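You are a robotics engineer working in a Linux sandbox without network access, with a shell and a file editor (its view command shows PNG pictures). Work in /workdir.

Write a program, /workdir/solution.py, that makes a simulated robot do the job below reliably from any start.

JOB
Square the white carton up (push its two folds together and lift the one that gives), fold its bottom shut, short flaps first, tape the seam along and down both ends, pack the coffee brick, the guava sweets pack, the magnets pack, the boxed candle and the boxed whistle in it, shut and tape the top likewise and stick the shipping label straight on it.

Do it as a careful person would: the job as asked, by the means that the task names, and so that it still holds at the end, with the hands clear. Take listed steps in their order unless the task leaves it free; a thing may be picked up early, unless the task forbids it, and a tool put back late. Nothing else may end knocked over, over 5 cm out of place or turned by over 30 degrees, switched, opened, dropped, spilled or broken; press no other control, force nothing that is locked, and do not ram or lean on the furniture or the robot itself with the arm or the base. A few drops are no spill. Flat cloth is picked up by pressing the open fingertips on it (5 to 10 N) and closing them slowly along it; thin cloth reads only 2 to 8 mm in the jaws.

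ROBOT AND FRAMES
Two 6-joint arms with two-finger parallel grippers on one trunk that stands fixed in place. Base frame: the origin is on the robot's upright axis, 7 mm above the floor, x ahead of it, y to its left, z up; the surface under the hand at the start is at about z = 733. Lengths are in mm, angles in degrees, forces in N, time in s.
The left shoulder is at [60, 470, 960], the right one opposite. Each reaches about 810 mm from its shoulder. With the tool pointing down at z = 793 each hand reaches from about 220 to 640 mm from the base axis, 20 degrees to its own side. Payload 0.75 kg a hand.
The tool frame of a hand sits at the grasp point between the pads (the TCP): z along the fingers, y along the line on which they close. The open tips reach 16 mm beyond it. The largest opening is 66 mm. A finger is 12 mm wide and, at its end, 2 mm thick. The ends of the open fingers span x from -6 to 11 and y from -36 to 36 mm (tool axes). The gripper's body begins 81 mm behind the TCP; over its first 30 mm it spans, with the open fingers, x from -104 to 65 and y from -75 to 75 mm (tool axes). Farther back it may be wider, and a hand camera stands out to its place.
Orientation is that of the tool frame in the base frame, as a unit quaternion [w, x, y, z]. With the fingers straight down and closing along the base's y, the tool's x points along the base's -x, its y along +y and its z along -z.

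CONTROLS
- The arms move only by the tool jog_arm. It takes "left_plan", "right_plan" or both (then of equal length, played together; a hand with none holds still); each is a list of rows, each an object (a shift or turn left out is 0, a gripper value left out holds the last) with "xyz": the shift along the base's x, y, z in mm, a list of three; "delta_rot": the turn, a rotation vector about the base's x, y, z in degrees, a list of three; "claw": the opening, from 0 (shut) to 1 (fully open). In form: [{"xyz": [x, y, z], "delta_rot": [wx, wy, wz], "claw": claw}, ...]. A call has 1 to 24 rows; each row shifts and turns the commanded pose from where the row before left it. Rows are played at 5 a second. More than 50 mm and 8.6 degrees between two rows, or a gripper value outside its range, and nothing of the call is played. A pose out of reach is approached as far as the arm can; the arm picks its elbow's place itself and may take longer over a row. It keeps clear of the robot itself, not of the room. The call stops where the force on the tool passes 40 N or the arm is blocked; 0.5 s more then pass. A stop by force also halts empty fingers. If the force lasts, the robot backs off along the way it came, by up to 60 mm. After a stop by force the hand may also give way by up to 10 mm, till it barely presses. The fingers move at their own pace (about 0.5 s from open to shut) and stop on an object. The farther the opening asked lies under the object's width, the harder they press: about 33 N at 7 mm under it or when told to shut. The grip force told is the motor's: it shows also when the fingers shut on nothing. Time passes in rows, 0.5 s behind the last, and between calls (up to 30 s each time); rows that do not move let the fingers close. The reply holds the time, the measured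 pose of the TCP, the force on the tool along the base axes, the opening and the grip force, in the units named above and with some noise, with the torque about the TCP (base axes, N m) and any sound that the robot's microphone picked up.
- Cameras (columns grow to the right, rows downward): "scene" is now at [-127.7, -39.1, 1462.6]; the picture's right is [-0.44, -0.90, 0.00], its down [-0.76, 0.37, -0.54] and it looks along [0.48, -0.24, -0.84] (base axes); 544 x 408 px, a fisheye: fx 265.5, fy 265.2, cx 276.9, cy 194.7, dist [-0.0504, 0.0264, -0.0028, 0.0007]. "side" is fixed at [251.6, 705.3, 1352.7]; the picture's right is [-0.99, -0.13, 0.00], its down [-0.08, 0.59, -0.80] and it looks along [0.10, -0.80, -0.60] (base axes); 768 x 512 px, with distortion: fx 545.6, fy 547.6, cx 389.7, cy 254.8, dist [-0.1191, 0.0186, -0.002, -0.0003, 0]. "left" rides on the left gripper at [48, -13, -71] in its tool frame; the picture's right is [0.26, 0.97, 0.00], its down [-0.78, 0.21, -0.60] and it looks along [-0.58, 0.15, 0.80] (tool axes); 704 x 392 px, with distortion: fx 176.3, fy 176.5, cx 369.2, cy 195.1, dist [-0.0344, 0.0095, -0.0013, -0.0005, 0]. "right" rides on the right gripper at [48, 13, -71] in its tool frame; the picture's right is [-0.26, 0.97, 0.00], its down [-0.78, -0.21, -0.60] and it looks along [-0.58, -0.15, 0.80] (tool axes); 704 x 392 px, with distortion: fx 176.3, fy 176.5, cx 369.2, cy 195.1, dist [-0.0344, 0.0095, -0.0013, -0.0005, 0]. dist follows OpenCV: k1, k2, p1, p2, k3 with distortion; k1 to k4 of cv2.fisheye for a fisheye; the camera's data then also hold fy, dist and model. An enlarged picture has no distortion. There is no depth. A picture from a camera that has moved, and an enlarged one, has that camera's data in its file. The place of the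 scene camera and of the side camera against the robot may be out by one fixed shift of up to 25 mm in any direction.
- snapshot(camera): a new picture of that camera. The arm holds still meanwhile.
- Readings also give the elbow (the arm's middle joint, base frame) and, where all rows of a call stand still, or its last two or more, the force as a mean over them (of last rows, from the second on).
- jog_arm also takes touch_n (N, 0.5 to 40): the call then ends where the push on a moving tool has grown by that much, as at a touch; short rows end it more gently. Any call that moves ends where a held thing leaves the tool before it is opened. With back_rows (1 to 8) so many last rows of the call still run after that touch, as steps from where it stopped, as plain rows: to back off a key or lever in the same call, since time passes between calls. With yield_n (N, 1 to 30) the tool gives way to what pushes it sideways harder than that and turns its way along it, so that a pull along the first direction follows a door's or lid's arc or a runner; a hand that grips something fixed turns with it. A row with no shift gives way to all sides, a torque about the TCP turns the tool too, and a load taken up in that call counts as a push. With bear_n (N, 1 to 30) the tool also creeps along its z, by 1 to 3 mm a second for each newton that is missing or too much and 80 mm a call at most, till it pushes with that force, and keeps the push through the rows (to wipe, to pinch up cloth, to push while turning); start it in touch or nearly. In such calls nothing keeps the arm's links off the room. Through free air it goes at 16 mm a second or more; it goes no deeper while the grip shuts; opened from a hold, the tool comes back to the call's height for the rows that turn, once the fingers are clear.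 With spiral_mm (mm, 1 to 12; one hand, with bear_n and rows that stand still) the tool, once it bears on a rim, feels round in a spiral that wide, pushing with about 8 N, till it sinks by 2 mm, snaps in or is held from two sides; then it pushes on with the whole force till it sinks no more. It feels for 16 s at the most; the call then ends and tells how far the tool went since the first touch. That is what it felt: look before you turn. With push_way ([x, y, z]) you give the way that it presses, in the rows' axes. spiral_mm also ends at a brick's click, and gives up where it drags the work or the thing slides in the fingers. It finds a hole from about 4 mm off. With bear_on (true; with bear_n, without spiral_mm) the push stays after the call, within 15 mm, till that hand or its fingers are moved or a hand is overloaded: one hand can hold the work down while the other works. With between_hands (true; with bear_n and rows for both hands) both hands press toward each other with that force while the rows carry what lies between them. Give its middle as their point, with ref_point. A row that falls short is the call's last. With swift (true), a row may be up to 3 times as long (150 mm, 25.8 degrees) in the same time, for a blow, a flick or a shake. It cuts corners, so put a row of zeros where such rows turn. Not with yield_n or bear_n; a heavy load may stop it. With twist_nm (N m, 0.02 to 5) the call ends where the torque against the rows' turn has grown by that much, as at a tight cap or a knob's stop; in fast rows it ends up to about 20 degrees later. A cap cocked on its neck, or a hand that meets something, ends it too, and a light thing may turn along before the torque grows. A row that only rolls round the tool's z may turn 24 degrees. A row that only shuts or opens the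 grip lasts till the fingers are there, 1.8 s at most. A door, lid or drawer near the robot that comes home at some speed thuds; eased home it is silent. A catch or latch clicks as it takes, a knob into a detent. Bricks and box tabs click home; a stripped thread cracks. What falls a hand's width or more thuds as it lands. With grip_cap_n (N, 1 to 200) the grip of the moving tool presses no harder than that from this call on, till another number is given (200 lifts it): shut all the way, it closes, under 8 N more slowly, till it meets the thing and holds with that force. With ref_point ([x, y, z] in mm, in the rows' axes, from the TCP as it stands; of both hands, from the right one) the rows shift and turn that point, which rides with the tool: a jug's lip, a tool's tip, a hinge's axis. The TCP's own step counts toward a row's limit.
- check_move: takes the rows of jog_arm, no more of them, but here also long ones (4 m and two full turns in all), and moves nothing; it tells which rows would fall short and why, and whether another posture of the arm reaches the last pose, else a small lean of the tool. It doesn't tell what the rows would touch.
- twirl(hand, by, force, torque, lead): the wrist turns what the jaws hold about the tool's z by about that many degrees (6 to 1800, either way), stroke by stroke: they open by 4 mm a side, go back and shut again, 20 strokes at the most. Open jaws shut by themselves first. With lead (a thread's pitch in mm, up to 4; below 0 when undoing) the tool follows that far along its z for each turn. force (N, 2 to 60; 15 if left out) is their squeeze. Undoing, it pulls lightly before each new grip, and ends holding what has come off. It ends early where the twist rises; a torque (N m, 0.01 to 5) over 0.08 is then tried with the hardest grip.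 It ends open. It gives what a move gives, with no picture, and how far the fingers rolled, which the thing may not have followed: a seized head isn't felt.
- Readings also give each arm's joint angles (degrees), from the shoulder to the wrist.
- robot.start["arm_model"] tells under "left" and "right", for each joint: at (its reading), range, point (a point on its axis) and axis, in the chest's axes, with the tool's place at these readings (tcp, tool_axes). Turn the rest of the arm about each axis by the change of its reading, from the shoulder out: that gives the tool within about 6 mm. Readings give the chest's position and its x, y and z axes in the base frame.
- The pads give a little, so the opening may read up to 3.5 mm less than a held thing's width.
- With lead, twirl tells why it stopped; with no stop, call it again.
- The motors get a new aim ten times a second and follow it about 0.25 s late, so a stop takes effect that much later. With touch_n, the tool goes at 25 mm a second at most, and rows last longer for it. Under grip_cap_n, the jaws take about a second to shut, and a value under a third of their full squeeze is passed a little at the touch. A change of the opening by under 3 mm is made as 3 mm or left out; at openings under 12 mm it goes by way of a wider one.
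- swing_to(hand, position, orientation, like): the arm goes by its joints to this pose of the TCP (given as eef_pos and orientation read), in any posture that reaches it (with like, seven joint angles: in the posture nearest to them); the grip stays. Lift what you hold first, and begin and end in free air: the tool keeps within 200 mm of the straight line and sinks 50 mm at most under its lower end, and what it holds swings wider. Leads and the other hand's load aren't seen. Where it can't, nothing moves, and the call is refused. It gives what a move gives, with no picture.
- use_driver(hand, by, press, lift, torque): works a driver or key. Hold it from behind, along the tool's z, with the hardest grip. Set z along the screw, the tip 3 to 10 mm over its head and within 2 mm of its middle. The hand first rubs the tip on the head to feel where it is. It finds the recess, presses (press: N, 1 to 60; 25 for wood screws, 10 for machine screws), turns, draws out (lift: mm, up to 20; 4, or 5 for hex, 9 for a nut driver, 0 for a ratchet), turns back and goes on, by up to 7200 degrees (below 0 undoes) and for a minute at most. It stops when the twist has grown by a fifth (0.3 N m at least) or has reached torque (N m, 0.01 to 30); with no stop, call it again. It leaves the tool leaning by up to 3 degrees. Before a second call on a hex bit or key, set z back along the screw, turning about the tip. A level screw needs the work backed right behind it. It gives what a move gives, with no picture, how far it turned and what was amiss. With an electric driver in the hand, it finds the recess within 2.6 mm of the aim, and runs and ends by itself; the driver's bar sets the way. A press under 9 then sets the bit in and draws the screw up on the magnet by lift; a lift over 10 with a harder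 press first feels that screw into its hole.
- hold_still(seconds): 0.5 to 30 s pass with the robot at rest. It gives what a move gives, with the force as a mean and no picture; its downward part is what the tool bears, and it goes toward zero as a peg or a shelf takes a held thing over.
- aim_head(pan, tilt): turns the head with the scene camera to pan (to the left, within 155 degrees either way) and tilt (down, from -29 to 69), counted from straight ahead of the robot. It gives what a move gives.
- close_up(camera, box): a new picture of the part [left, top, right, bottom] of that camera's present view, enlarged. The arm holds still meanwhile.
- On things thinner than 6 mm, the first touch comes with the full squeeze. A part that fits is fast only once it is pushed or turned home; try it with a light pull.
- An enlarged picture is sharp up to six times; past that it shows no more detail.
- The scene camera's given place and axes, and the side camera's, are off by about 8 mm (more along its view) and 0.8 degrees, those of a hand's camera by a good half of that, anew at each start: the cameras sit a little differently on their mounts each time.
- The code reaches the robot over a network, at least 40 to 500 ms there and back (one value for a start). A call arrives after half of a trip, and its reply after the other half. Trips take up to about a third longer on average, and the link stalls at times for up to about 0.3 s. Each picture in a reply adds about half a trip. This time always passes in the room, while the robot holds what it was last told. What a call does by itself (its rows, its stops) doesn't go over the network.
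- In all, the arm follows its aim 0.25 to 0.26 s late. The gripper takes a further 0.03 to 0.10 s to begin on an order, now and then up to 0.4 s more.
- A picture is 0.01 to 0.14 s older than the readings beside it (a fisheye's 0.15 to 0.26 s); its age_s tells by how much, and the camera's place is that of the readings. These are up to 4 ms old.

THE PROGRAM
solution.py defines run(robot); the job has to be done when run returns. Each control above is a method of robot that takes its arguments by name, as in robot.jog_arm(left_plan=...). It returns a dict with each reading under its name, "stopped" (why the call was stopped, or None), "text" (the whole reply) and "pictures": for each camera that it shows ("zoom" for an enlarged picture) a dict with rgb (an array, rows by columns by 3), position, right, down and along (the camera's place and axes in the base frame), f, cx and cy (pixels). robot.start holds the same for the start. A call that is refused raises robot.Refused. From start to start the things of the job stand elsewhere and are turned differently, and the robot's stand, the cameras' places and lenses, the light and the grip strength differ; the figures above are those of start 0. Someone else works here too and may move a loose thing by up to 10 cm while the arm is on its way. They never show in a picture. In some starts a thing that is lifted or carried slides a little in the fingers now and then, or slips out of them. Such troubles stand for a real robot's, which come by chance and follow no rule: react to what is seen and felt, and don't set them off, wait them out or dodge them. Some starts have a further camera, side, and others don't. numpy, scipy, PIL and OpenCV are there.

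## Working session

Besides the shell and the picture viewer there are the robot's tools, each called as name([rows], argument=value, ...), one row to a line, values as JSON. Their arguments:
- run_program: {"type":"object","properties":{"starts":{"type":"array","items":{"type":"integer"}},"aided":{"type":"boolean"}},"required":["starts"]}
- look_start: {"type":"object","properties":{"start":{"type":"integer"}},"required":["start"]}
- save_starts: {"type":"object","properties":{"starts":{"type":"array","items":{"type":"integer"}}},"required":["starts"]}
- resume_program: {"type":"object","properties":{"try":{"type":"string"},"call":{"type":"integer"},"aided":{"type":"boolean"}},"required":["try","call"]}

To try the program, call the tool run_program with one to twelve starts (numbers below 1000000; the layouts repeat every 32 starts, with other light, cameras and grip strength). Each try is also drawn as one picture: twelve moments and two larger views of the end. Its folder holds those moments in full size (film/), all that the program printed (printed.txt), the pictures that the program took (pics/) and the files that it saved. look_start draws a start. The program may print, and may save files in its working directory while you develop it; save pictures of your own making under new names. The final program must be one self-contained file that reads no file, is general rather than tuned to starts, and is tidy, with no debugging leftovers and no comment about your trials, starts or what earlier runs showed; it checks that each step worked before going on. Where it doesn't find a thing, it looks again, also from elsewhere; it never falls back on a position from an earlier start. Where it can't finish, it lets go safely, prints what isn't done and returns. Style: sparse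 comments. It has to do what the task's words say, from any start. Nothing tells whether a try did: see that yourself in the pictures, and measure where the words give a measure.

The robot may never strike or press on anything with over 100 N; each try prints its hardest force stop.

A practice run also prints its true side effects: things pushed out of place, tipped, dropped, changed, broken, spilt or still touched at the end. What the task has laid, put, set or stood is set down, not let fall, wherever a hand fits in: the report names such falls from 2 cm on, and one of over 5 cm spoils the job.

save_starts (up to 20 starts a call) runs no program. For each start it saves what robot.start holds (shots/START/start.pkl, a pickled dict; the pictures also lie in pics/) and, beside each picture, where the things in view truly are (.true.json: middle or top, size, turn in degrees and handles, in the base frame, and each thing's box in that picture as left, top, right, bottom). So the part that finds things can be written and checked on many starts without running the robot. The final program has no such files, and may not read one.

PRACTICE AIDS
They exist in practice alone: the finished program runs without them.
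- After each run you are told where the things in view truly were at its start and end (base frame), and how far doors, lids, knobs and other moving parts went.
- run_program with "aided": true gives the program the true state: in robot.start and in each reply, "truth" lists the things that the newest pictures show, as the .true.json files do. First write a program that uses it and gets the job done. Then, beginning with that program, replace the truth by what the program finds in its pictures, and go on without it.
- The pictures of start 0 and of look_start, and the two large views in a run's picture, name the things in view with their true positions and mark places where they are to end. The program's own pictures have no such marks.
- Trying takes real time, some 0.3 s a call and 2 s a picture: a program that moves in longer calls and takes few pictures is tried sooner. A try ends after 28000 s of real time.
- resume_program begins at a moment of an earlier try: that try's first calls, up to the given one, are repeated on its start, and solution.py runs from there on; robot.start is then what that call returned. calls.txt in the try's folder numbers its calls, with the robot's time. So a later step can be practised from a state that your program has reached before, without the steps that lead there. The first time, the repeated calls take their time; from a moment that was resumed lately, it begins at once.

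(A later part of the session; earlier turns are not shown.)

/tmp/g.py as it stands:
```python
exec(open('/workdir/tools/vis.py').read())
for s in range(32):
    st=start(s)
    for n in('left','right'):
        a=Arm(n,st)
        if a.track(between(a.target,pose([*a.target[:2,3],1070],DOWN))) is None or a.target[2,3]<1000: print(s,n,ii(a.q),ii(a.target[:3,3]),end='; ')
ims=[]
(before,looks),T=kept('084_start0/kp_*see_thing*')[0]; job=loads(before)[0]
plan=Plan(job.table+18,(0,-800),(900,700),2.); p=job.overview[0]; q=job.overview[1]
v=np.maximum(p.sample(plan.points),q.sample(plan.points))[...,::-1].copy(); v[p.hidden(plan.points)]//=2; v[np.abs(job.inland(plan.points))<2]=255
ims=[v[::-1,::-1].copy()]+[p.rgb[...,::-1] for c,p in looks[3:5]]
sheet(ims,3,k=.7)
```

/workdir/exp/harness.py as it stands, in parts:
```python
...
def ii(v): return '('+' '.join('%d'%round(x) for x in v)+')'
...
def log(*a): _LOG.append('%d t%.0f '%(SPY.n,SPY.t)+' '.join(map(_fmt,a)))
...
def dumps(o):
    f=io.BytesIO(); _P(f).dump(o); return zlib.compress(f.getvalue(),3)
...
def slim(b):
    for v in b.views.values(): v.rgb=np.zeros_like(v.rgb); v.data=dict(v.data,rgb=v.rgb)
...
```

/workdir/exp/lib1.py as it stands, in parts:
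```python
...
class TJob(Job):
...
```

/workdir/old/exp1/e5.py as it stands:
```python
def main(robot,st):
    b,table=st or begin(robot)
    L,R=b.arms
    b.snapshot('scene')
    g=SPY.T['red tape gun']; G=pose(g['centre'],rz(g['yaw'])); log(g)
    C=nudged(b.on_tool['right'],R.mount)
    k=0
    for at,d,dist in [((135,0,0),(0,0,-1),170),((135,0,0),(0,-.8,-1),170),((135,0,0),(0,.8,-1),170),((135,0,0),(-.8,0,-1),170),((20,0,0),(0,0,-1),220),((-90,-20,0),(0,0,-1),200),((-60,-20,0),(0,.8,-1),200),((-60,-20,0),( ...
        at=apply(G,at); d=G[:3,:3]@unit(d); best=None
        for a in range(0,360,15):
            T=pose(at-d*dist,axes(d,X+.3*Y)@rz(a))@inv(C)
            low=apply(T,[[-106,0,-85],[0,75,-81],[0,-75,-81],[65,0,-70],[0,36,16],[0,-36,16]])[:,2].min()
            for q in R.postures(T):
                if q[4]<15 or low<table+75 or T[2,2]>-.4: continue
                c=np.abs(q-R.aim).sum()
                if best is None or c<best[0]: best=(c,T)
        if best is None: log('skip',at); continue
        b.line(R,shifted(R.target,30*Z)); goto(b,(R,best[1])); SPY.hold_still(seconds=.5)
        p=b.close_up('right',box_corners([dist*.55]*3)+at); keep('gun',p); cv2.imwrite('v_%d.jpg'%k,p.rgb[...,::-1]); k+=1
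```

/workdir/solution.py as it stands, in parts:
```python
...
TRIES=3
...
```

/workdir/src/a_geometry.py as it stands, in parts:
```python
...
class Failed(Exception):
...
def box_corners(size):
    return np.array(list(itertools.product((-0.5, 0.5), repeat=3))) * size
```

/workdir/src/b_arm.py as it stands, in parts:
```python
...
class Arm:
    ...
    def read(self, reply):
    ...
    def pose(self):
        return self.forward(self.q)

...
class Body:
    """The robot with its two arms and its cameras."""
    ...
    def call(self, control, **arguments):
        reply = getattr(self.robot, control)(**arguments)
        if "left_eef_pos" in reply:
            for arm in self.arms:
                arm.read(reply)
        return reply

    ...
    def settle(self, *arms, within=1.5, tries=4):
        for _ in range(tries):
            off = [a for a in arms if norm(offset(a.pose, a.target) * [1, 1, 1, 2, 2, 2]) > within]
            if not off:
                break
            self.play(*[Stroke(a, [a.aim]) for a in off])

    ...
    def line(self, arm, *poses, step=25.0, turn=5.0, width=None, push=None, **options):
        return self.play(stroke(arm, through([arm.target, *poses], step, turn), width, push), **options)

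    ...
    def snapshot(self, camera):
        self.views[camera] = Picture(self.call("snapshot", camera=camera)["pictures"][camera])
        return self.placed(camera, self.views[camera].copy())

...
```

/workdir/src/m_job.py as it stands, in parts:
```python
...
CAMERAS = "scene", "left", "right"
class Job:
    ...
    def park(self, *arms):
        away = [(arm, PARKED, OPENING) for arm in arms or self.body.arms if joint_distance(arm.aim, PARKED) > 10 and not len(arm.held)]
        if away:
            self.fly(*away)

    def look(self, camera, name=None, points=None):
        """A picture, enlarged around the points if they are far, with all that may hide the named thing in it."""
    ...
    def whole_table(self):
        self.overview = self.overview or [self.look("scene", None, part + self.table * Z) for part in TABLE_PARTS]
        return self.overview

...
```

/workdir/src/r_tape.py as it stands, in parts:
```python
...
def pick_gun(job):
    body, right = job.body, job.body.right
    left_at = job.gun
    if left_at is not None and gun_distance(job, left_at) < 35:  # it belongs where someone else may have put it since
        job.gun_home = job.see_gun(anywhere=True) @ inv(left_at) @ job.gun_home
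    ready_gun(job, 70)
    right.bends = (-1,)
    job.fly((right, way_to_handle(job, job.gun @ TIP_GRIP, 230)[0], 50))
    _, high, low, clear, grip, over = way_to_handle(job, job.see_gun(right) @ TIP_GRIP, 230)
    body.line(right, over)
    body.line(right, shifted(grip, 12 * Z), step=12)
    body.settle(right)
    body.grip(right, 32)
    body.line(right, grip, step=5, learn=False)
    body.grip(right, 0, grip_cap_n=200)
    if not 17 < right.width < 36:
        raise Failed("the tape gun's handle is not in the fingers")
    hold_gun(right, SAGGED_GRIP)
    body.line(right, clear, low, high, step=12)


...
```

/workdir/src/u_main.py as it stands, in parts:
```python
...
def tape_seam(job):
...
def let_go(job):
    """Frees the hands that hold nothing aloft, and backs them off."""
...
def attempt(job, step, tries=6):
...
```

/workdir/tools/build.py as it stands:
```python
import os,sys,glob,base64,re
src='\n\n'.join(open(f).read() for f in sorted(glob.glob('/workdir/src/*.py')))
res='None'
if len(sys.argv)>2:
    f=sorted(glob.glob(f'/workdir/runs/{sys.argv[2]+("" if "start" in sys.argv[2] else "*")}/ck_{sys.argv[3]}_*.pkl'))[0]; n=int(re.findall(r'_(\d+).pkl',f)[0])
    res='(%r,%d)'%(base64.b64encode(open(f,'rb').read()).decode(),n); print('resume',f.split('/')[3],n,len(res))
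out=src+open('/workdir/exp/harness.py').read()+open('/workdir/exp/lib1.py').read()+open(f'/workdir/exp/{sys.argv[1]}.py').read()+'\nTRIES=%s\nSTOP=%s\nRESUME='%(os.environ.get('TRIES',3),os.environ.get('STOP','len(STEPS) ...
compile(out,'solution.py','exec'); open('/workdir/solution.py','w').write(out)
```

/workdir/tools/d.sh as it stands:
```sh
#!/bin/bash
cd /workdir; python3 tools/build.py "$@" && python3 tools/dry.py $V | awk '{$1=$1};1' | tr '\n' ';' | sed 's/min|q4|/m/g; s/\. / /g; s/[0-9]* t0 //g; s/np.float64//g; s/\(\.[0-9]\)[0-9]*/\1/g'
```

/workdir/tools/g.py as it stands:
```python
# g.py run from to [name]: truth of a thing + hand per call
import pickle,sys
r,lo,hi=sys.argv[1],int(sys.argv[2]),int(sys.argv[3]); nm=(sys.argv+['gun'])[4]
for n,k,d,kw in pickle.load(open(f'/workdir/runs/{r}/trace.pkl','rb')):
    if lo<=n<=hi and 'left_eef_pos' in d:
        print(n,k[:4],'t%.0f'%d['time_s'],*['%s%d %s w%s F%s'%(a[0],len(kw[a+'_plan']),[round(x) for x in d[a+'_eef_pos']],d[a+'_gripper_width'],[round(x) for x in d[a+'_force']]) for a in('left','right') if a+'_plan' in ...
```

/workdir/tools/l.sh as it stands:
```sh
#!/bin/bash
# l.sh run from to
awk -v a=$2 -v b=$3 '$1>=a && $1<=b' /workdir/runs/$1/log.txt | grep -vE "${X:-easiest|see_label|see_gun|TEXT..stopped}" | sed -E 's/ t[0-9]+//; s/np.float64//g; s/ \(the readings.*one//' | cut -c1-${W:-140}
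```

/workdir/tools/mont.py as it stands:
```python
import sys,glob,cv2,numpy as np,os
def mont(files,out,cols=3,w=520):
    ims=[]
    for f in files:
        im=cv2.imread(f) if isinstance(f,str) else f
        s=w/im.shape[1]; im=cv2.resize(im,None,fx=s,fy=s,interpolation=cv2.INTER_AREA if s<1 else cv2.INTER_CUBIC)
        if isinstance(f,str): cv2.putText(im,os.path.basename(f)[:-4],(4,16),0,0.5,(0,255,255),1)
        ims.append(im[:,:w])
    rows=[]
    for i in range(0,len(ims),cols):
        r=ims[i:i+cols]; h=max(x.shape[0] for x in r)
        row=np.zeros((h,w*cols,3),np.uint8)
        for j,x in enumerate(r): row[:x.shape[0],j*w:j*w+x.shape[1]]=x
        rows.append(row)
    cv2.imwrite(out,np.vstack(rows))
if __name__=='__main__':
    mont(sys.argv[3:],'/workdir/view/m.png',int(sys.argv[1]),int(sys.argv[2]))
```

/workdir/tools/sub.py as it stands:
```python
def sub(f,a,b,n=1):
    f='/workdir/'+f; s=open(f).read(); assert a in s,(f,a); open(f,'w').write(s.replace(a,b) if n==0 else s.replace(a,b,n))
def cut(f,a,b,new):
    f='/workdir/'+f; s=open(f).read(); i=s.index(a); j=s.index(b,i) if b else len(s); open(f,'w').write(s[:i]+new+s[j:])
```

```bash
cd /workdir && cat > exp/drop.py <<'E'
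_move=Body.move; _K=[0]
def _dropping(s,control,arms,**kw):
    a=[a for a in arms if a.load]
    if a and control=='jog_arm':
        _K[0]+=1
        if _K[0] in DROP:
            a=a[0]; kw={k:(v[:len(v)//2+1] if k.endswith('plan') else v) for k,v in kw.items()}; _move(s,control,arms,**kw)
            s.call('jog_arm',**{a.name+'_plan':[{'claw':.55}]*8+[{'claw':0}]*5}); log('DROPPED',_K[0],a.width,ii(a.pose[:3,3]),traceback.extract_stack()[-4].name)
            for a in arms: a.command,a.aim=a.read_pose,a.q
            raise Failed('a move was dropped')
    return _move(s,control,arms,**kw)
Body.move=_dropping; TJob.missed=[]
E
cat exp/drop.py > exp/e4.py; cat >> exp/e4.py <<'E'
def main(robot,st):
    b,job,k=st
    attempt(job,tape_seam,TRIES); attempt(job,tidy_up,TRIES)
E
python3 - <<'E'
exec(open('/workdir/tools/sub.py').read())
sub('tools/build.py',"+'\\nTRIES=%s","+'\\nDROP=[%s]'%os.environ.get('DROP','')+'\\nTRIES=%s")
E
DROP=16 TRIES=4 python3 tools/build.py e4 093_start83 fold1
```

```text
resume 093_start83 148 29628
```

resume_program(try="093_start83", call=148, aided=true)

```text
start 83: the program ran to its end; ended at 1092 s after 298 calls; force stops 0; side effects: none; picture: runs/104_start83/film.png
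truly, at the start (base frame, mm): white carton middle [434.0, 76.0, 750.0], turned -78.0 degrees; coffee brick middle [260.0, 247.0, 766.0], turned -95.0 degrees; white carton inside top [390.0, 67.0, 837.0], turned -78.0 degrees; guava sweets pack middle [376.0, 397.0, 763.0], turned 126.0 degrees; magnets pack middle [559.0, 414.0, 760.0], turned 133.0 degrees; boxed candle middle [474.0, 308.0, 767.0], turned 11.0 degrees; boxed whistle middle [365.0, 279.0, 765.0], turned -151.0 degrees; shipping label middle [674.0, -162.0, 823.0], turned -71.0 degrees; white carton back bottom flap middle [378.0, -110.0, 760.0], turned to 0.0 degrees (shut 90.0, open 0.0); white carton front bottom flap middle [342.0, 56.0, 750.0], turned to 0.0 degrees (shut 90.0, open 0.0); white carton left bottom flap middle [338.0, 91.0, 757.0], turned to 0.0 degrees (shut 90.0, open 0.0); white carton back wall middle [470.0, -90.0, 760.0], turned to 178.0 degrees (shut 90.0, open 0.0); white carton left wall middle [426.0, 110.0, 757.0], turned to 2.0 degrees (shut 90.0, open 0.0); white carton back top flap middle [561.0, -70.0, 760.0], turned to 0.0 degrees (shut 90.0, open 0.0); white carton front top flap middle [525.0, 96.0, 750.0], turned to 0.0 degrees (shut 90.0, open 0.0); white carton left top flap middle [514.0, 129.0, 757.0], turned to 0.0 degrees (shut 90.0, open 0.0)
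truly, at the end (base frame, mm): white carton middle [226.0, -163.0, 885.0], turned -79.0 degrees; coffee brick middle [260.0, 247.0, 766.0], turned -95.0 degrees; white carton inside top [311.0, -146.0, 929.0], turned -79.0 degrees; guava sweets pack middle [376.0, 397.0, 763.0], turned 126.0 degrees; magnets pack middle [559.0, 414.0, 760.0], turned 133.0 degrees; boxed candle middle [474.0, 316.0, 767.0], turned 11.0 degrees; boxed whistle middle [365.0, 279.0, 765.0], turned -151.0 degrees; shipping label middle [674.0, -162.0, 823.0], turned -71.0 degrees; white carton right wall middle [336.0, -269.0, 885.0], turned to 87.7 degrees (shut 90.0, open 0.0); white carton right bottom flap middle [329.0, -226.0, 932.0], turned to 88.9 degrees (shut 90.0, open 0.0); red tape gun middle [467.0, -553.0, 789.0], turned 100.0 degrees; white carton front bottom flap middle [260.0, -157.0, 961.0], turned to 53.0 degrees (shut 90.0, open 0.0); white carton right top flap middle [336.0, -269.0, 795.0], turned to -0.5 degrees (shut 90.0, open 0.0); white carton back bottom flap middle [364.0, -142.0, 961.0], turned to 53.2 degrees (shut 90.0, open 0.0); white carton back wall middle [398.0, -136.0, 885.0], turned to 92.3 degrees (shut 90.0, open 0.0); white carton left bottom flap middle [295.0, -73.0, 932.0], turned to 88.9 degrees (shut 90.0, open 0.0)
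truly, parts that move: white carton back bottom flap turns from 90 (shut) to 0 (open) degrees: 0 at the start, -0.8 to 90.3 on the way, 53.2 at the end; white carton front bottom flap turns from 90 (shut) to 0 (open) degrees: 0 at the start, -2.5 to 90.3 on the way, 53 at the end; white carton left bottom flap turns from 90 (shut) to 0 (open) degrees: 0 at the start, 0 to 95.2 on the way, 88.9 at the end; white carton back wall turns from 90 (shut) to 0 (open) degrees: 178 at the start, 83.1 to 178 on the way, 92.3 at the end; white carton left wall turns from 90 (shut) to 0 (open) degrees: 2 at the start, 2 to 97 on the way, 87.7 at the end; white carton back top flap turns from 90 (shut) to 0 (open) degrees: 0 at the start, 0 to 2.6 on the way, 0.2 at the end; white carton front top flap turns from 90 (shut) to 0 (open) degrees: 0 at the start, -1 to 1.9 on the way, 1.4 at the end; white carton left top flap turns from 90 (shut) to 0 (open) degrees: 0 at the start, 0 to 1.6 on the way, 1.5 at the end
Failed('no hand gets at the fallen tape gun')
```

```bash
cd /workdir && X="easiest|see_label|see_thing|TEXT..stopped|aim" W=170 tools/l.sh 104_start83 148 450 | sed -E 's/ W88.*//' | head -60; ls runs/104_start83/film
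```

```text
149 see_gun 70/85 (0 -1 -0; 1.1)
150 see_gun 70/85 (0 -1 -0; 1.1)
153 see_gun 126/142 (0 -1 -0; 1.0)
173 see_held_gun 68/71 roller err (0 0 4) slid (3 5 7 1 -9 -1) 21.80
181 see_held_gun 69/77 roller err (1 2 3) slid (-1 6 1 1 0 -1) 21.80
187 deep 11.40 (1 0 3)
196 see_carton 97/107 at (316 -147 107) err (1 -2 0 0) skew 3 (89 45 89 48)
205 see_carton 79/91 at (316 -146 107) err (1 -1 0 0) skew 3 (89 88 89 90)
209 TEXT ['heard: thud']
209 DROPPED 16 0.00 (443 -384 1062) sight
209 TROUBLE a move was dropped tape_seam:2617>lay_tape:2149>sight:2135>settle:370>_dropping:2898
215 see_carton 54/85 at (312 -122 108) err (2 -3 -3 1) skew 4 (89 42 89 63)
220 see_carton 96/105 at (321 -103 102) err (0 -1 0 1) skew 3 (89 49 89 54)
252 see_gun 0/121! 20/133! 36/138! 0/119! 0/121! 60/260! 0/231! 0/92! 0/195! 73/123 138/252 30/57 (41 -65 -29; -151.3)
257 plan slide [('right', 14, ((315, -150, (101.78997054853605)), 0, 0, -10))]
259 see_carton 90/102 at (321 -103 102) err (0 -1 0 0) skew 3 (89 51 89 53)
266 see_carton 84/96 at (314 -150 102) err (2 -1 0 1) skew 3 (89 50 89 54)
298 see_gun 36/62 20/133! 35/136! 0/119! 40/69 59/260! 0/235! 2/8! 60/160! 78/124 142/252 31/57 (37 -65 -24; -152.1)
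298 plan gun right (-60, 270, -25, 0, -15) (86 -253 28 122 -19 -67) (-14 -59 34 28 10 0)
301 see_gun 32/100! FAILED
301 TROUBLE the tape gun is not to be seen tape_seam:2612>pick_gun:2026>ready_gun:2017>right_gun:1995>see_gun:1401
305 see_carton 102/109 at (314 -150 102) err (1 -1 0 1) skew 3 (90 50 89 54)
307 see_carton 93/100 at (314 -150 102) err (1 -1 0 0) skew 3 (90 50 89 54)
339 see_gun 37/65 20/132! 32/138! 0/119! 39/65 68/261! 0/230! 4/9! 63/126! 110/196 143/252 25/46 (37 -62 -24; -153.5)
372 see_gun 36/65 19/132! 34/138! 0/119! 39/66 66/260! 0/232! 3/8! 56/134! 110/193 143/251 43/76 (37 -61 -24; -152.9)
372 plan gun right (-60, 270, -25, 0, -15) (86 -247 27 117 -19 -66) (-14 -59 34 28 10 0)
375 see_gun 43/130! FAILED
375 TROUBLE the tape gun is not to be seen tape_seam:2612>pick_gun:2026>ready_gun:2017>right_gun:1995>see_gun:1401
379 see_carton 102/109 at (314 -150 102) err (1 -1 0 1) skew 3 (90 50 89 54)
381 see_carton 94/100 at (314 -150 102) err (1 -1 0 0) skew 3 (90 50 88 54)
413 see_gun 38/64 18/132! 37/138! 0/119! 39/66 55/260! 0/232! 3/8! 60/143! 114/191 140/251 25/46 (54 -88 -59; -152.5)
446 see_gun 53/104! 21/133! 34/138! 0/118! 53/104! 69/261! 0/232! 3/9! 79/203! 109/195 136/252 47/72 (-288 778 95; 80.1)
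446 TROUBLE no hand gets at the fallen tape gun tape_seam:2612>pick_gun:2026>ready_gun:2017>right_gun:1991>plans:1989
446 GAVE UP Failed('no hand gets at the fallen tape gun') main:2903>attempt:2692>attempt:2688>tape_seam:2612>pick_gun:2026>ready_gun:2017>right_gun:1991>plans:1989
446 END real 1464
00_0s.png
01_46s.png
02_75s.png
03_113s.png
04_162s.png
05_207s.png
06_297s.png
07_371s.png
08_540s.png
09_832s.png
10_953s.png
11_1092s.png
```

```bash
cd /workdir && python3 tools/g.py 104_start83 208 212; ls runs/104_start83/o_0252* runs/104_start83/o_0301* runs/104_start83/o_0446*; python3 tools/mont.py 3 520 runs/104_start83/film/11_1092s.png $(ls runs/104_start83/o_0252*gun* | tail -4) $(ls runs/104_start83/o_0301*gun* | tail -1)
```

```text
208 jog_ t411 r2 [446, -394, 1061] w11.2 F[-2, 0, -3] ([385, -391, 996], 110.0, 89) 
209 jog_ t414 r13 [446, -395, 1062] w0.0 F[-3, -1, 0] 
210 hold t416 
211 jog_ t417 l3 [294, -93, 957] w65.1 F[-1, 0, 31] 
212 jog_ t420 l8 [286, -60, 986] w66.0 F[3, -8, 1] 
runs/104_start83/o_0252_0.jpg
runs/104_start83/o_0252_1.jpg
runs/104_start83/o_0252_10.jpg
runs/104_start83/o_0252_11.jpg
runs/104_start83/o_0252_12.jpg
runs/104_start83/o_0252_13.jpg
runs/104_start83/o_0252_14.jpg
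runs/104_start83/o_0252_15.jpg
runs/104_start83/o_0252_16.jpg
runs/104_start83/o_0252_17.jpg
runs/104_start83/o_0252_18.jpg
runs/104_start83/o_0252_19.jpg
runs/104_start83/o_0252_2.jpg
runs/104_start83/o_0252_20.jpg
runs/104_start83/o_0252_21.jpg
runs/104_start83/o_0252_22.jpg
runs/104_start83/o_0252_23.jpg
runs/104_start83/o_0252_24.jpg
runs/104_start83/o_0252_25.jpg
runs/104_start83/o_0252_3.jpg
runs/104_start83/o_0252_4.jpg
runs/104_start83/o_0252_5.jpg
runs/104_start83/o_0252_6.jpg
runs/104_start83/o_0252_7.jpg
runs/104_start83/o_0252_8.jpg
runs/104_start83/o_0252_9.jpg
runs/104_start83/o_0301_0.jpg
runs/104_start83/o_0301_1.jpg
runs/104_start83/o_0446_0.jpg
runs/104_start83/o_0446_1.jpg
runs/104_start83/o_0446_10.jpg
runs/104_start83/o_0446_11.jpg
runs/104_start83/o_0446_12.jpg
runs/104_start83/o_0446_13.jpg
runs/104_start83/o_0446_14.jpg
runs/104_start83/o_0446_15.jpg
runs/104_start83/o_0446_16.jpg
runs/104_start83/o_0446_17.jpg
runs/104_start83/o_0446_18.jpg
runs/104_start83/o_0446_19.jpg
runs/104_start83/o_0446_2.jpg
runs/104_start83/o_0446_20.jpg
runs/104_start83/o_0446_21.jpg
runs/104_start83/o_0446_22.jpg
runs/104_start83/o_0446_23.jpg
runs/104_start83/o_0446_24.jpg
runs/104_start83/o_0446_25.jpg
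runs/104_start83/o_0446_3.jpg
runs/104_start83/o_0446_4.jpg
runs/104_start83/o_0446_5.jpg
runs/104_start83/o_0446_6.jpg
runs/104_start83/o_0446_7.jpg
runs/104_start83/o_0446_8.jpg
runs/104_start83/o_0446_9.jpgls: cannot access 'runs/104_start83/o_0252*gun*': No such file or directory
ls: cannot access 'runs/104_start83/o_0301*gun*': No such file or directory
```

```bash
cd /workdir/runs/104_start83 && python3 /workdir/tools/mont.py 3 520 $PWD/film/11_1092s.png $PWD/o_0252_{17,19,20,22}.jpg $PWD/o_0301_1.jpg
```

```text
(no output)
```

View /workdir/view/m.png

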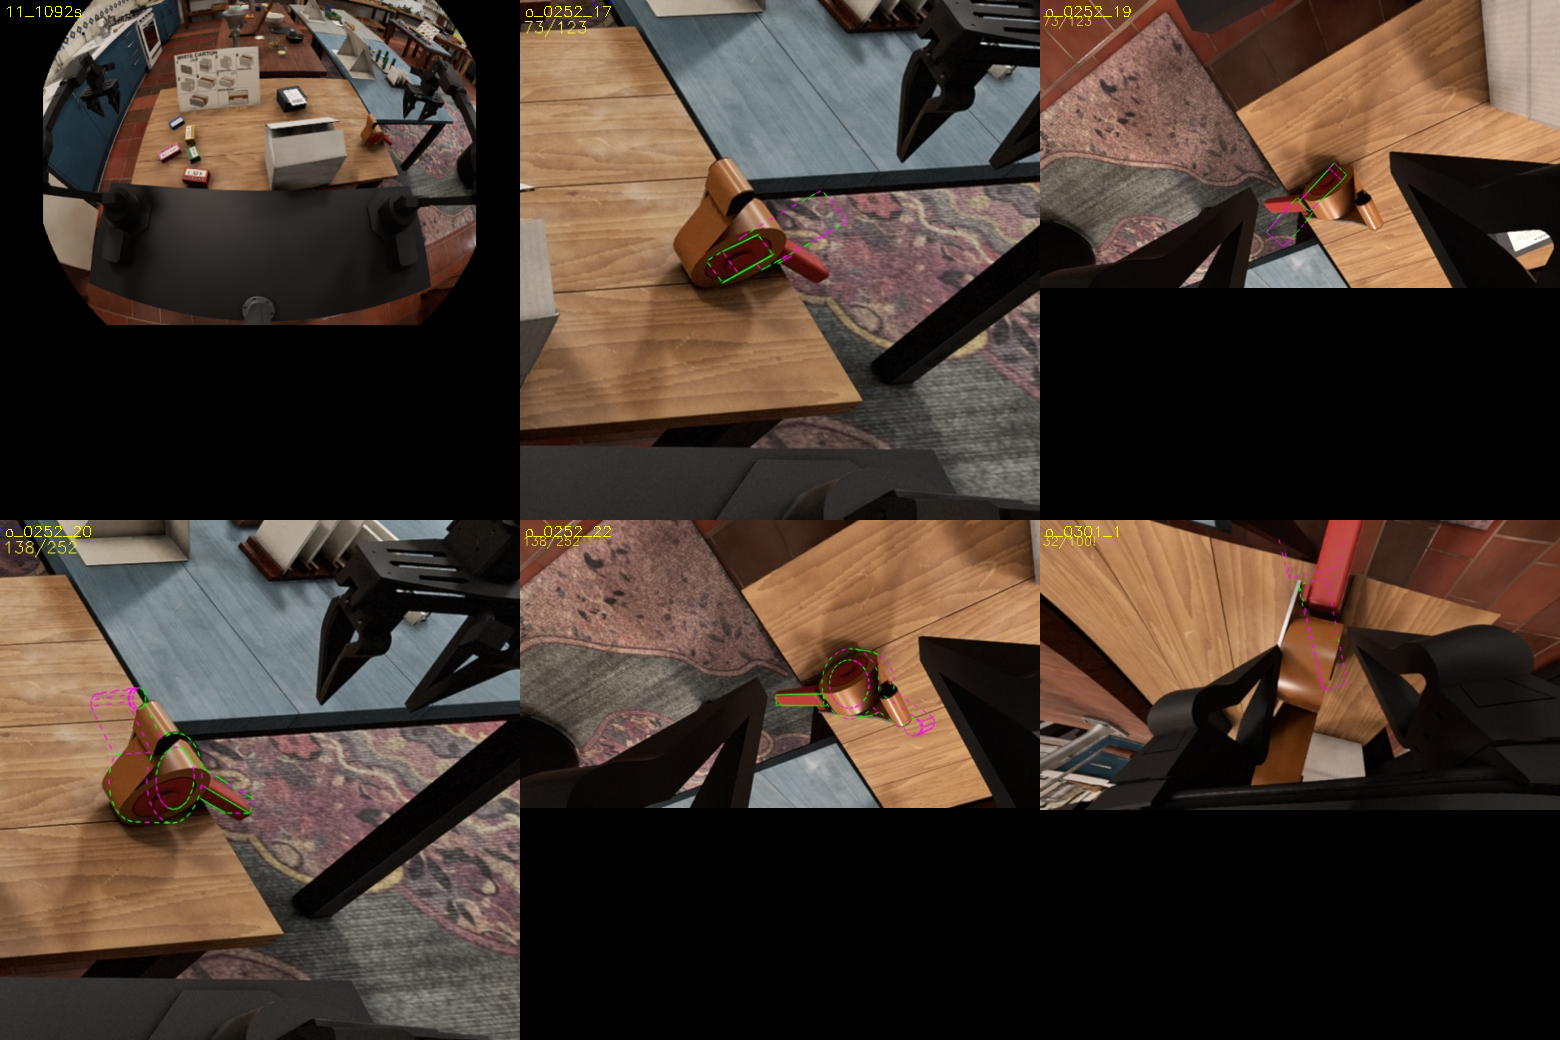

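```bash
cd /workdir; python3 tools/g.py 092_start65 662 670 | cut -c1-150; python3 tools/g.py 091_start33 211 217 | cut -c1-150; cat exp/drop.py > exp/e5.py; cat >> exp/e5.py <<'E'
def main(robot,st):
    b,job,k=st
    with suppress(Failed): tape_seam(job)
    let_go(job); job.park(); SPY.snapshot(camera='side'); ps=job.whole_table(); t=SPY.T['red tape gun']; log('gun',t)
    ps+=[job.look(c) for c in CAMERAS[1:]]+[job.look(c,'tape gun',box_corners([407,407,110])+t['centre']) for c in CAMERAS]
    for p in ps: p.balanced=None
    slim(b); job.overview=[]; open('fallen.pkl','wb').write(dumps((job,ps,t)))
E
DROP=3 python3 tools/build.py e5 093_start83 fold1
```

```text
664 jog_ t1269 r12 [415, -449, 1072] w0.0 F[0, 0, 2] in row 6 (
665 hold t1270 
666 jog_ t1271 l3 [328, -106, 872] w65.1 F[-2, 3, 5] 
667 jog_ t1273 l7 [331, -86, 957] w65.5 F[4, -9, -1] 
668 jog_ t1275 r3 [415, -449, 1070] w12.1 F[2, 0, -3] 
669 jog_ t1277 r7 [355, -459, 1079] w12.1 F[6, -2, -1] 
211 jog_ t478 l6 [320, -101, 952] w64.7 F[3, -8, 18] ([399, -430, 1146], 100.0, 90) 
213 jog_ t484 r12 [447, -417, 1067] w0.0 F[1, -1, 0] in row 12 
214 hold t485 
215 jog_ t487 l3 [320, -101, 954] w65.1 F[-2, 3, 4] 
216 jog_ t489 l7 [316, -79, 1039] w65.5 F[4, -8, 0] 
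217 jog_ t491 r3 [447, -417, 1067] w12.0 F[0, 0, -1] 
resume 093_start83 148 29628
```

resume_program(try="093_start83", call=148, aided=true)

```text
start 83: the program ran to its end; ended at 369 s after 36 calls; force stops 0; side effects: none; picture: runs/105_start83/film.png
truly, at the start (base frame, mm): white carton middle [434.0, 76.0, 750.0], turned -78.0 degrees; coffee brick middle [260.0, 247.0, 766.0], turned -95.0 degrees; white carton inside top [390.0, 67.0, 837.0], turned -78.0 degrees; guava sweets pack middle [376.0, 397.0, 763.0], turned 126.0 degrees; magnets pack middle [559.0, 414.0, 760.0], turned 133.0 degrees; boxed candle middle [474.0, 308.0, 767.0], turned 11.0 degrees; boxed whistle middle [365.0, 279.0, 765.0], turned -151.0 degrees; shipping label middle [674.0, -162.0, 823.0], turned -71.0 degrees; white carton back bottom flap middle [378.0, -110.0, 760.0], turned to 0.0 degrees (shut 90.0, open 0.0); white carton front bottom flap middle [342.0, 56.0, 750.0], turned to 0.0 degrees (shut 90.0, open 0.0); white carton left bottom flap middle [338.0, 91.0, 757.0], turned to 0.0 degrees (shut 90.0, open 0.0); white carton back wall middle [470.0, -90.0, 760.0], turned to 178.0 degrees (shut 90.0, open 0.0); white carton left wall middle [426.0, 110.0, 757.0], turned to 2.0 degrees (shut 90.0, open 0.0); white carton back top flap middle [561.0, -70.0, 760.0], turned to 0.0 degrees (shut 90.0, open 0.0); white carton front top flap middle [525.0, 96.0, 750.0], turned to 0.0 degrees (shut 90.0, open 0.0); white carton left top flap middle [514.0, 129.0, 757.0], turned to 0.0 degrees (shut 90.0, open 0.0)
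truly, at the end (base frame, mm): white carton middle [230.0, -168.0, 885.0], turned -73.0 degrees; coffee brick middle [260.0, 247.0, 766.0], turned -95.0 degrees; white carton inside top [313.0, -143.0, 929.0], turned -73.0 degrees; guava sweets pack middle [376.0, 397.0, 763.0], turned 126.0 degrees; magnets pack middle [559.0, 414.0, 760.0], turned 133.0 degrees; boxed candle middle [474.0, 316.0, 767.0], turned 11.0 degrees; boxed whistle middle [365.0, 279.0, 765.0], turned -151.0 degrees; shipping label middle [674.0, -162.0, 823.0], turned -71.0 degrees; white carton right wall middle [349.0, -263.0, 885.0], turned to 87.7 degrees (shut 90.0, open 0.0); white carton right bottom flap middle [338.0, -221.0, 932.0], turned to 88.8 degrees (shut 90.0, open 0.0); white carton front bottom flap middle [260.0, -159.0, 965.0], turned to 45.9 degrees (shut 90.0, open 0.0); white carton right top flap middle [349.0, -263.0, 795.0], turned to 0.0 degrees (shut 90.0, open 0.0); white carton back bottom flap middle [368.0, -133.0, 964.0], turned to 47.4 degrees (shut 90.0, open 0.0); white carton back wall middle [398.0, -124.0, 885.0], turned to 92.3 degrees (shut 90.0, open 0.0)
truly, parts that move: white carton back bottom flap turns from 90 (shut) to 0 (open) degrees: 0 at the start, 0 to 47.4 on the way, 47.4 at the end; white carton front bottom flap turns from 90 (shut) to 0 (open) degrees: 0 at the start, 0 to 45.9 on the way, 45.9 at the end; white carton left bottom flap turns from 90 (shut) to 0 (open) degrees: 0 at the start, 0 to 88.8 on the way, 88.8 at the end; white carton back wall turns from 90 (shut) to 0 (open) degrees: 178 at the start, 92.3 to 178 on the way, 92.3 at the end; white carton left wall turns from 90 (shut) to 0 (open) degrees: 2 at the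 start, 2 to 87.7 on the way, 87.7 at the end; white carton back top flap turns from 90 (shut) to 0 (open) degrees: 0 at the start, 0 to 1.5 on the way, 1.5 at the end; white carton front top flap turns from 90 (shut) to 0 (open) degrees: 0 at the start, 0 to 0 on the way, 0 at the end; white carton left top flap turns from 90 (shut) to 0 (open) degrees: 0 at the start, 0 to 0 on the way, 0 at the end
```

```bash
cd /workdir && grep -E "DROPPED| gun " runs/105_start83/log.txt | cut -c1-330; DROP=14 python3 tools/build.py e5 093_start83 fold1; sed -n 1,6p exp/lib1.py | cut -c1-250
```

```text
166 t344 DROPPED 3 0.00 (306 63 1101) fly
179 t366 gun {'name': 'red tape gun', 'centre': [426.8, 121.4, 775.0], 'size': [307.0, 125.0, 58.0], 'yaw': 169.2, 'tilt': 0, 'foot_top_z': [748.0, 806.0], 'handles': [[522.8, 120.8, 775.0]]}
resume 093_start83 148 29628
def tgun(guess):
    g=SPY.T['red tape gun']; c=np.array(g['centre'])
    if g['tilt']<2: return pose(c,rz(g['yaw']))@pose([0,0,-29])
    h=np.array(g['handles'][0])
    M=Rotation.align_vectors([c-h,guess[:3,1]],[[93,17,0],[0,1,0]])[0].as_matrix()
    return pose(c,M)@pose([0,0,-29])
```

resume_program(try="093_start83", call=148, aided=true)

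```text
start 83: the program ran to its end; ended at 356 s after 33 calls; force stops 0; side effects: none; picture: runs/106_start83/film.png
truly, at the start (base frame, mm): white carton middle [434.0, 76.0, 750.0], turned -78.0 degrees; coffee brick middle [260.0, 247.0, 766.0], turned -95.0 degrees; white carton inside top [390.0, 67.0, 837.0], turned -78.0 degrees; guava sweets pack middle [376.0, 397.0, 763.0], turned 126.0 degrees; magnets pack middle [559.0, 414.0, 760.0], turned 133.0 degrees; boxed candle middle [474.0, 308.0, 767.0], turned 11.0 degrees; boxed whistle middle [365.0, 279.0, 765.0], turned -151.0 degrees; shipping label middle [674.0, -162.0, 823.0], turned -71.0 degrees; white carton back bottom flap middle [378.0, -110.0, 760.0], turned to 0.0 degrees (shut 90.0, open 0.0); white carton front bottom flap middle [342.0, 56.0, 750.0], turned to 0.0 degrees (shut 90.0, open 0.0); white carton left bottom flap middle [338.0, 91.0, 757.0], turned to 0.0 degrees (shut 90.0, open 0.0); white carton back wall middle [470.0, -90.0, 760.0], turned to 178.0 degrees (shut 90.0, open 0.0); white carton left wall middle [426.0, 110.0, 757.0], turned to 2.0 degrees (shut 90.0, open 0.0); white carton back top flap middle [561.0, -70.0, 760.0], turned to 0.0 degrees (shut 90.0, open 0.0); white carton front top flap middle [525.0, 96.0, 750.0], turned to 0.0 degrees (shut 90.0, open 0.0); white carton left top flap middle [514.0, 129.0, 757.0], turned to 0.0 degrees (shut 90.0, open 0.0)
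truly, at the end (base frame, mm): white carton middle [230.0, -168.0, 885.0], turned -73.0 degrees; coffee brick middle [260.0, 247.0, 766.0], turned -95.0 degrees; white carton inside top [313.0, -143.0, 929.0], turned -73.0 degrees; guava sweets pack middle [376.0, 397.0, 763.0], turned 126.0 degrees; magnets pack middle [559.0, 414.0, 760.0], turned 133.0 degrees; boxed candle middle [474.0, 316.0, 767.0], turned 11.0 degrees; boxed whistle middle [365.0, 279.0, 765.0], turned -151.0 degrees; shipping label middle [674.0, -162.0, 823.0], turned -71.0 degrees; white carton right wall middle [349.0, -263.0, 885.0], turned to 87.7 degrees (shut 90.0, open 0.0); white carton right bottom flap middle [338.0, -221.0, 932.0], turned to 88.8 degrees (shut 90.0, open 0.0); white carton front bottom flap middle [260.0, -159.0, 965.0], turned to 45.9 degrees (shut 90.0, open 0.0); white carton right top flap middle [349.0, -263.0, 795.0], turned to 0.0 degrees (shut 90.0, open 0.0); white carton back bottom flap middle [368.0, -133.0, 964.0], turned to 47.4 degrees (shut 90.0, open 0.0); red tape gun middle [439.0, -342.0, 777.0], turned 16.0 degrees; white carton back wall middle [398.0, -124.0, 885.0], turned to 92.3 degrees (shut 90.0, open 0.0)
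truly, parts that move: white carton back bottom flap turns from 90 (shut) to 0 (open) degrees: 0 at the start, 0 to 47.4 on the way, 47.4 at the end; white carton front bottom flap turns from 90 (shut) to 0 (open) degrees: 0 at the start, 0 to 45.9 on the way, 45.9 at the end; white carton left bottom flap turns from 90 (shut) to 0 (open) degrees: 0 at the start, 0 to 88.8 on the way, 88.8 at the end; white carton back wall turns from 90 (shut) to 0 (open) degrees: 178 at the start, 92.3 to 178 on the way, 92.3 at the end; white carton left wall turns from 90 (shut) to 0 (open) degrees: 2 at the start, 2 to 87.7 on the way, 87.7 at the end; white carton back top flap turns from 90 (shut) to 0 (open) degrees: 0 at the start, 0 to 1.5 on the way, 1.5 at the end; white carton front top flap turns from 90 (shut) to 0 (open) degrees: 0 at the start, 0 to 0 on the way, 0 at the end; white carton left top flap turns from 90 (shut) to 0 (open) degrees: 0 at the start, 0 to 0 on the way, 0 at the end
```

```bash
cd /workdir && cut -c1-200 runs/106_start83/log.txt | head -20; python3 tools/g.py 106_start83 150 172 | cut -c1-130
```

```text
149 t309 see_gun 71/85 ?
150 t309 see_gun 71/85 ?
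150 t309 easiest right (12,) 13.81 (3 3 100 -160 -83 -20) 
153 t313 see_gun 124/140 (0 -1 -0; 1.1)
153 t313 easiest right (12,) 14.45 (3 3 100 -160 -83 -21) 
163 t329 TEXT ['stopped in row 6 (right hand): the held thing left the tool; the commanded pose is now the measured one']
176 t353 gun {'name': 'red tape gun', 'centre': [440.7, -340.6, 775.0], 'size': [307.0, 125.0, 58.0], 'yaw': 16.2, 'tilt': 0, 'foot_top_z': [748.0, 806.0], 'handles': [[355.9, -383.9, 775.0]]}
181 t353 END real 39
151 jog_ t313 r13 [409, -382, 1006] w50.4 F[0, 0, -2] ([442, -352, 777], 19.0, 0) 
154 jog_ t316 r8 [410, -384, 832] w50.4 F[1, 0, 2] ([442, -352, 777], 19.0, 0) 
155 jog_ t318 r5 [412, -385, 782] w50.4 F[1, 0, 2] ([442, -352, 777], 19.0, 0) 
156 jog_ t319 r2 [411, -385, 781] w50.4 F[2, 1, 2] ([442, -352, 777], 19.0, 0) 
157 jog_ t320 r2 [410, -385, 781] w50.4 F[3, 0, 0] ([442, -352, 777], 19.0, 0) 
158 jog_ t321 r2 [409, -385, 780] w50.4 F[3, 1, -1] ([442, -352, 777], 19.0, 0) 
159 jog_ t322 r2 [408, -385, 780] w50.4 F[3, 0, -1] ([442, -352, 777], 19.0, 0) 
160 jog_ t324 r3 [408, -385, 780] w32.4 F[1, 0, -1] ([442, -352, 777], 19.0, 0) 
161 jog_ t325 r4 [414, -384, 779] w32.4 F[1, -1, 2] ([442, -352, 777], 19.0, 0) 
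162 jog_ t327 r3 [414, -385, 779] w22.5 F[1, -1, 8] ([442, -351, 781], 20.0, 7) 
163 jog_ t329 r23 [418, -384, 830] w0.0 F[1, 0, 0] ([439, -342, 777], 16.0, 0) in row 6 (
164 hold t331 ([439, -342, 777], 16.0, 0) 
165 jog_ t332 l3 [290, -86, 1053] w66.0 F[-2, 5, -3] ([439, -342, 777], 16.0, 0) 
166 jog_ t334 l7 [277, -56, 1111] w66.0 F[2, -7, 1] ([439, -342, 777], 16.0, 0) 
167 jog_ t336 r3 [418, -384, 830] w12.0 F[-1, 0, 0] ([439, -342, 777], 16.0, 0) 
168 jog_ t338 r6 [425, -398, 896] w12.0 F[0, 1, -4] ([439, -342, 777], 16.0, 0) 
169 jog_ t343 l22 [298, 491, 1106] w66.0 F[5, 1, 3] ([439, -342, 777], 16.0, 0) 
170 jog_ t347 r17 [575, -410, 1053] w12.0 F[1, -1, -2] ([439, -342, 777], 16.0, 0) 
171 swin t348 ([439, -342, 777], 16.0, 0) 
172 jog_ t353 r18 [294, -487, 1107] w66.0 F[2, 0, -2] ([439, -342, 777], 16.0, 0) 
```

```bash
cd /workdir && for r in 104 105; do python3 tools/g.py ${r}_start83 155 164 | cut -c1-130; done; cat > tools/gpick.py <<'E'
# the last descent of each pick_gun: dz, dx, tilt of the gun after closing, width
import sys,glob,pickle,numpy as np
for pat in sys.argv[1:]:
  for d in sorted(glob.glob('/workdir/runs/'+pat+'*')):
    tr=[t for t in pickle.load(open(d+'/trace.pkl','rb')) if t[1]=='jog_arm']; out=[]
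    for a,b,c,e in zip(tr,tr[1:],tr[2:],tr[3:]):
        p=a[3].get('right_plan',[{}])[0]
        if 'xyz' not in p and abs(p.get('claw',0)*66-32)<.01 and c[3].get('grip_cap_n')==200:
            m=np.subtract(b[2]['right_eef_pos'],a[2]['right_eef_pos']); g=[t['tilt'] for t in c[2].get('truth') or [] if t['name'].endswith('gun')]
            out.append('%d:dz%.0f,dx%.0f,t%s,w%.1f>%.1f'%(a[0],m[2],m[0],*(g or '?'),c[2]['right_gripper_width'],e[2]['right_gripper_width']))
    print(d[14:],*out)
E
python3 tools/gpick.py 093 094 104 105 106
```

```text
155 jog_ t318 r5 [411, -385, 781] w50.4 F[1, 0, 2] ([442, -352, 777], 19.0, 0) 
156 jog_ t319 r2 [411, -385, 781] w50.4 F[0, 0, 2] ([442, -352, 777], 19.0, 0) 
157 jog_ t320 r2 [409, -385, 781] w50.4 F[-2, 0, 0] ([442, -352, 777], 19.0, 0) 
158 jog_ t321 r2 [409, -385, 781] w50.4 F[1, -1, 0] ([442, -352, 777], 19.0, 0) 
159 jog_ t322 r2 [409, -384, 781] w50.4 F[2, 0, -1] ([442, -352, 777], 19.0, 0) 
160 jog_ t324 r3 [410, -384, 781] w32.5 F[3, -1, -1] ([442, -352, 777], 19.0, 0) 
161 jog_ t325 r4 [414, -383, 779] w32.4 F[2, 0, 2] ([442, -352, 777], 19.0, 0) 
162 jog_ t327 r3 [415, -384, 778] w22.3 F[0, -2, 11] ([442, -351, 781], 20.0, 7) 
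163 jog_ t332 r23 [414, -381, 1012] w21.8 F[0, 0, -8] ([444, -349, 1010], 22.0, 21) 
164 jog_ t338 l24 [276, 172, 1161] w66.0 F[4, -4, 1] r24 [349, -10, 1108] w21.8 F[1, 0, -1] ([375, 11, 1075], 27.0, 94) 
155 jog_ t318 r6 [412, -385, 782] w50.4 F[1, 0, 2] ([442, -352, 777], 19.0, 0) 
156 jog_ t319 r2 [410, -385, 780] w50.4 F[2, 0, 1] ([442, -352, 777], 19.0, 0) 
157 jog_ t320 r2 [410, -385, 780] w50.4 F[0, 0, 0] ([442, -352, 777], 19.0, 0) 
158 jog_ t321 r2 [409, -386, 780] w50.4 F[0, 1, -1] ([442, -352, 777], 19.0, 0) 
159 jog_ t322 r2 [409, -385, 780] w50.4 F[3, 1, -1] ([442, -352, 777], 19.0, 0) 
160 jog_ t324 r3 [409, -384, 781] w32.5 F[1, 0, -1] ([442, -352, 777], 19.0, 0) 
161 jog_ t326 r4 [414, -384, 778] w32.4 F[0, -1, 2] ([442, -352, 777], 19.0, 0) 
162 jog_ t327 r3 [414, -385, 779] w22.3 F[0, -1, 5] ([442, -351, 782], 20.0, 7) 
163 jog_ t332 r23 [416, -381, 1013] w21.8 F[0, 0, -8] ([446, -349, 1012], 23.0, 21) 
164 jog_ t338 l24 [275, 171, 1161] w66.0 F[4, -4, 1] r24 [349, -9, 1108] w21.8 F[0, -1, -2] ([375, 11, 1075], 26.0, 94) 
093_start76
093_start77 197:dz-5,dx7,t8,w22.1>21.8 329:dz-12,dx-1,t6,w21.8>21.8 698:dz-9,dx2,t7,w21.8>21.8
093_start78
093_start79 201:dz-11,dx-2,t1,w24.2>21.8
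093_start80 259:dz-10,dx2,t5,w22.1>22.1 598:dz-13,dx-2,t6,w22.1>21.8
093_start81 170:dz-11,dx1,t2,w23.4>21.7 520:dz-11,dx0,t1,w24.5>21.7
093_start82 150:dz-12,dx0,t5,w21.8>21.8 262:dz-10,dx0,t5,w22.1>21.8 377:dz-10,dx-0,t5,w21.8>21.8 788:dz-9,dx-0,t5,w22.1>21.8
093_start83 159:dz-0,dx6,t6,w22.3>21.8 433:dz-13,dx-0,t5,w21.8>21.8
093_start84
093_start85 149:dz-12,dx-2,t6,w21.6>21.6 266:dz-11,dx-1,t2,w22.8>21.6 377:dz-12,dx-1,t2,w22.8>21.6
093_start86 304:dz-12,dx-1,t2,w23.5>21.6 652:dz-12,dx-1,t3,w22.8>21.6
093_start88
094_start76 454:dz-10,dx1,t5,w22.6>21.8 759:dz-11,dx0,t6,w22.1>21.8 911:dz-11,dx-0,t5,w22.2>21.8
094_start78 251:dz-2,dx2,t4,w23.0>21.6 539:dz-12,dx1,t5,w23.0>21.9
094_start79 175:dz-8,dx0,t1,w24.2>21.8 512:dz-13,dx-0,t1,w24.2>21.8
094_start84 153:dz-13,dx-2,t6,w20.7>20.7 497:dz-10,dx0,t8,w22.2>21.9
094_start85 149:dz-11,dx-1,t3,w22.8>21.6 534:dz-11,dx-0,t3,w22.6>21.6
094_start87 177:dz-4,dx6,t1,w24.8>21.8
094_start88 234:dz-10,dx-1,t1,w24.6>21.7 582:dz-8,dx-0,t1,w24.8>21.8
094_start89 158:dz-9,dx0,t6,w22.1>21.7 495:dz-12,dx0,t7,w21.8>21.7
104_start83 160:dz-3,dx4,t7,w22.3>21.8
105_start83 160:dz-2,dx4,t7,w22.3>21.8
106_start83 160:dz-1,dx5,t7,w22.5>0.0
```

```bash
cd /workdir && python3 - <<'E'
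exec(open('/workdir/tools/sub.py').read())
sub('src/r_tape.py',"    body.line(right, grip, step=5, learn=False)\n","    body.line(right, grip, step=5)\n    body.settle(right, within=6, tries=2)\n")
E
DROP=14 python3 tools/build.py e5 093_start83 fold1
```

```text
resume 093_start83 148 29628
```

resume_program(try="093_start83", call=148, aided=true)

```text
start 83: the program ran to its end; ended at 433 s after 75 calls; force stops 0; side effects: none; picture: runs/107_start83/film.png
truly, at the start (base frame, mm): white carton middle [434.0, 76.0, 750.0], turned -78.0 degrees; coffee brick middle [260.0, 247.0, 766.0], turned -95.0 degrees; white carton inside top [390.0, 67.0, 837.0], turned -78.0 degrees; guava sweets pack middle [376.0, 397.0, 763.0], turned 126.0 degrees; magnets pack middle [559.0, 414.0, 760.0], turned 133.0 degrees; boxed candle middle [474.0, 308.0, 767.0], turned 11.0 degrees; boxed whistle middle [365.0, 279.0, 765.0], turned -151.0 degrees; shipping label middle [674.0, -162.0, 823.0], turned -71.0 degrees; white carton back bottom flap middle [378.0, -110.0, 760.0], turned to 0.0 degrees (shut 90.0, open 0.0); white carton front bottom flap middle [342.0, 56.0, 750.0], turned to 0.0 degrees (shut 90.0, open 0.0); white carton left bottom flap middle [338.0, 91.0, 757.0], turned to 0.0 degrees (shut 90.0, open 0.0); white carton back wall middle [470.0, -90.0, 760.0], turned to 178.0 degrees (shut 90.0, open 0.0); white carton left wall middle [426.0, 110.0, 757.0], turned to 2.0 degrees (shut 90.0, open 0.0); white carton back top flap middle [561.0, -70.0, 760.0], turned to 0.0 degrees (shut 90.0, open 0.0); white carton front top flap middle [525.0, 96.0, 750.0], turned to 0.0 degrees (shut 90.0, open 0.0); white carton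 left top flap middle [514.0, 129.0, 757.0], turned to 0.0 degrees (shut 90.0, open 0.0)
truly, at the end (base frame, mm): white carton middle [237.0, -139.0, 885.0], turned -76.0 degrees; coffee brick middle [260.0, 247.0, 766.0], turned -95.0 degrees; white carton inside top [321.0, -118.0, 929.0], turned -76.0 degrees; guava sweets pack middle [376.0, 397.0, 763.0], turned 126.0 degrees; magnets pack middle [559.0, 414.0, 760.0], turned 133.0 degrees; boxed candle middle [474.0, 316.0, 767.0], turned 11.0 degrees; boxed whistle middle [365.0, 279.0, 765.0], turned -151.0 degrees; shipping label middle [674.0, -162.0, 823.0], turned -71.0 degrees; white carton right wall middle [351.0, -239.0, 885.0], turned to 87.7 degrees (shut 90.0, open 0.0); red tape gun middle [440.0, -552.0, 789.0], turned 97.0 degrees; white carton right bottom flap middle [342.0, -197.0, 932.0], turned to 88.9 degrees (shut 90.0, open 0.0); white carton front bottom flap middle [270.0, -131.0, 961.0], turned to 53.0 degrees (shut 90.0, open 0.0); white carton right top flap middle [351.0, -240.0, 795.0], turned to -0.5 degrees (shut 90.0, open 0.0); white carton back bottom flap middle [373.0, -111.0, 961.0], turned to 53.3 degrees (shut 90.0, open 0.0)
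truly, parts that move: white carton back bottom flap turns from 90 (shut) to 0 (open) degrees: 0 at the start, 0 to 90.3 on the way, 53.3 at the end; white carton front bottom flap turns from 90 (shut) to 0 (open) degrees: 0 at the start, 0 to 90.3 on the way, 53 at the end; white carton left bottom flap turns from 90 (shut) to 0 (open) degrees: 0 at the start, 0 to 90 on the way, 88.9 at the end; white carton back wall turns from 90 (shut) to 0 (open) degrees: 178 at the start, 92.3 to 178 on the way, 92.3 at the end; white carton left wall turns from 90 (shut) to 0 (open) degrees: 2 at the start, 2 to 87.7 on the way, 87.7 at the end; white carton back top flap turns from 90 (shut) to 0 (open) degrees: 0 at the start, 0 to 1.3 on the way, 1.3 at the end; white carton front top flap turns from 90 (shut) to 0 (open) degrees: 0 at the start, 0 to 0.2 on the way, 0.2 at the end; white carton left top flap turns from 90 (shut) to 0 (open) degrees: 0 at the start, 0 to 0.5 on the way, 0.5 at the end
```

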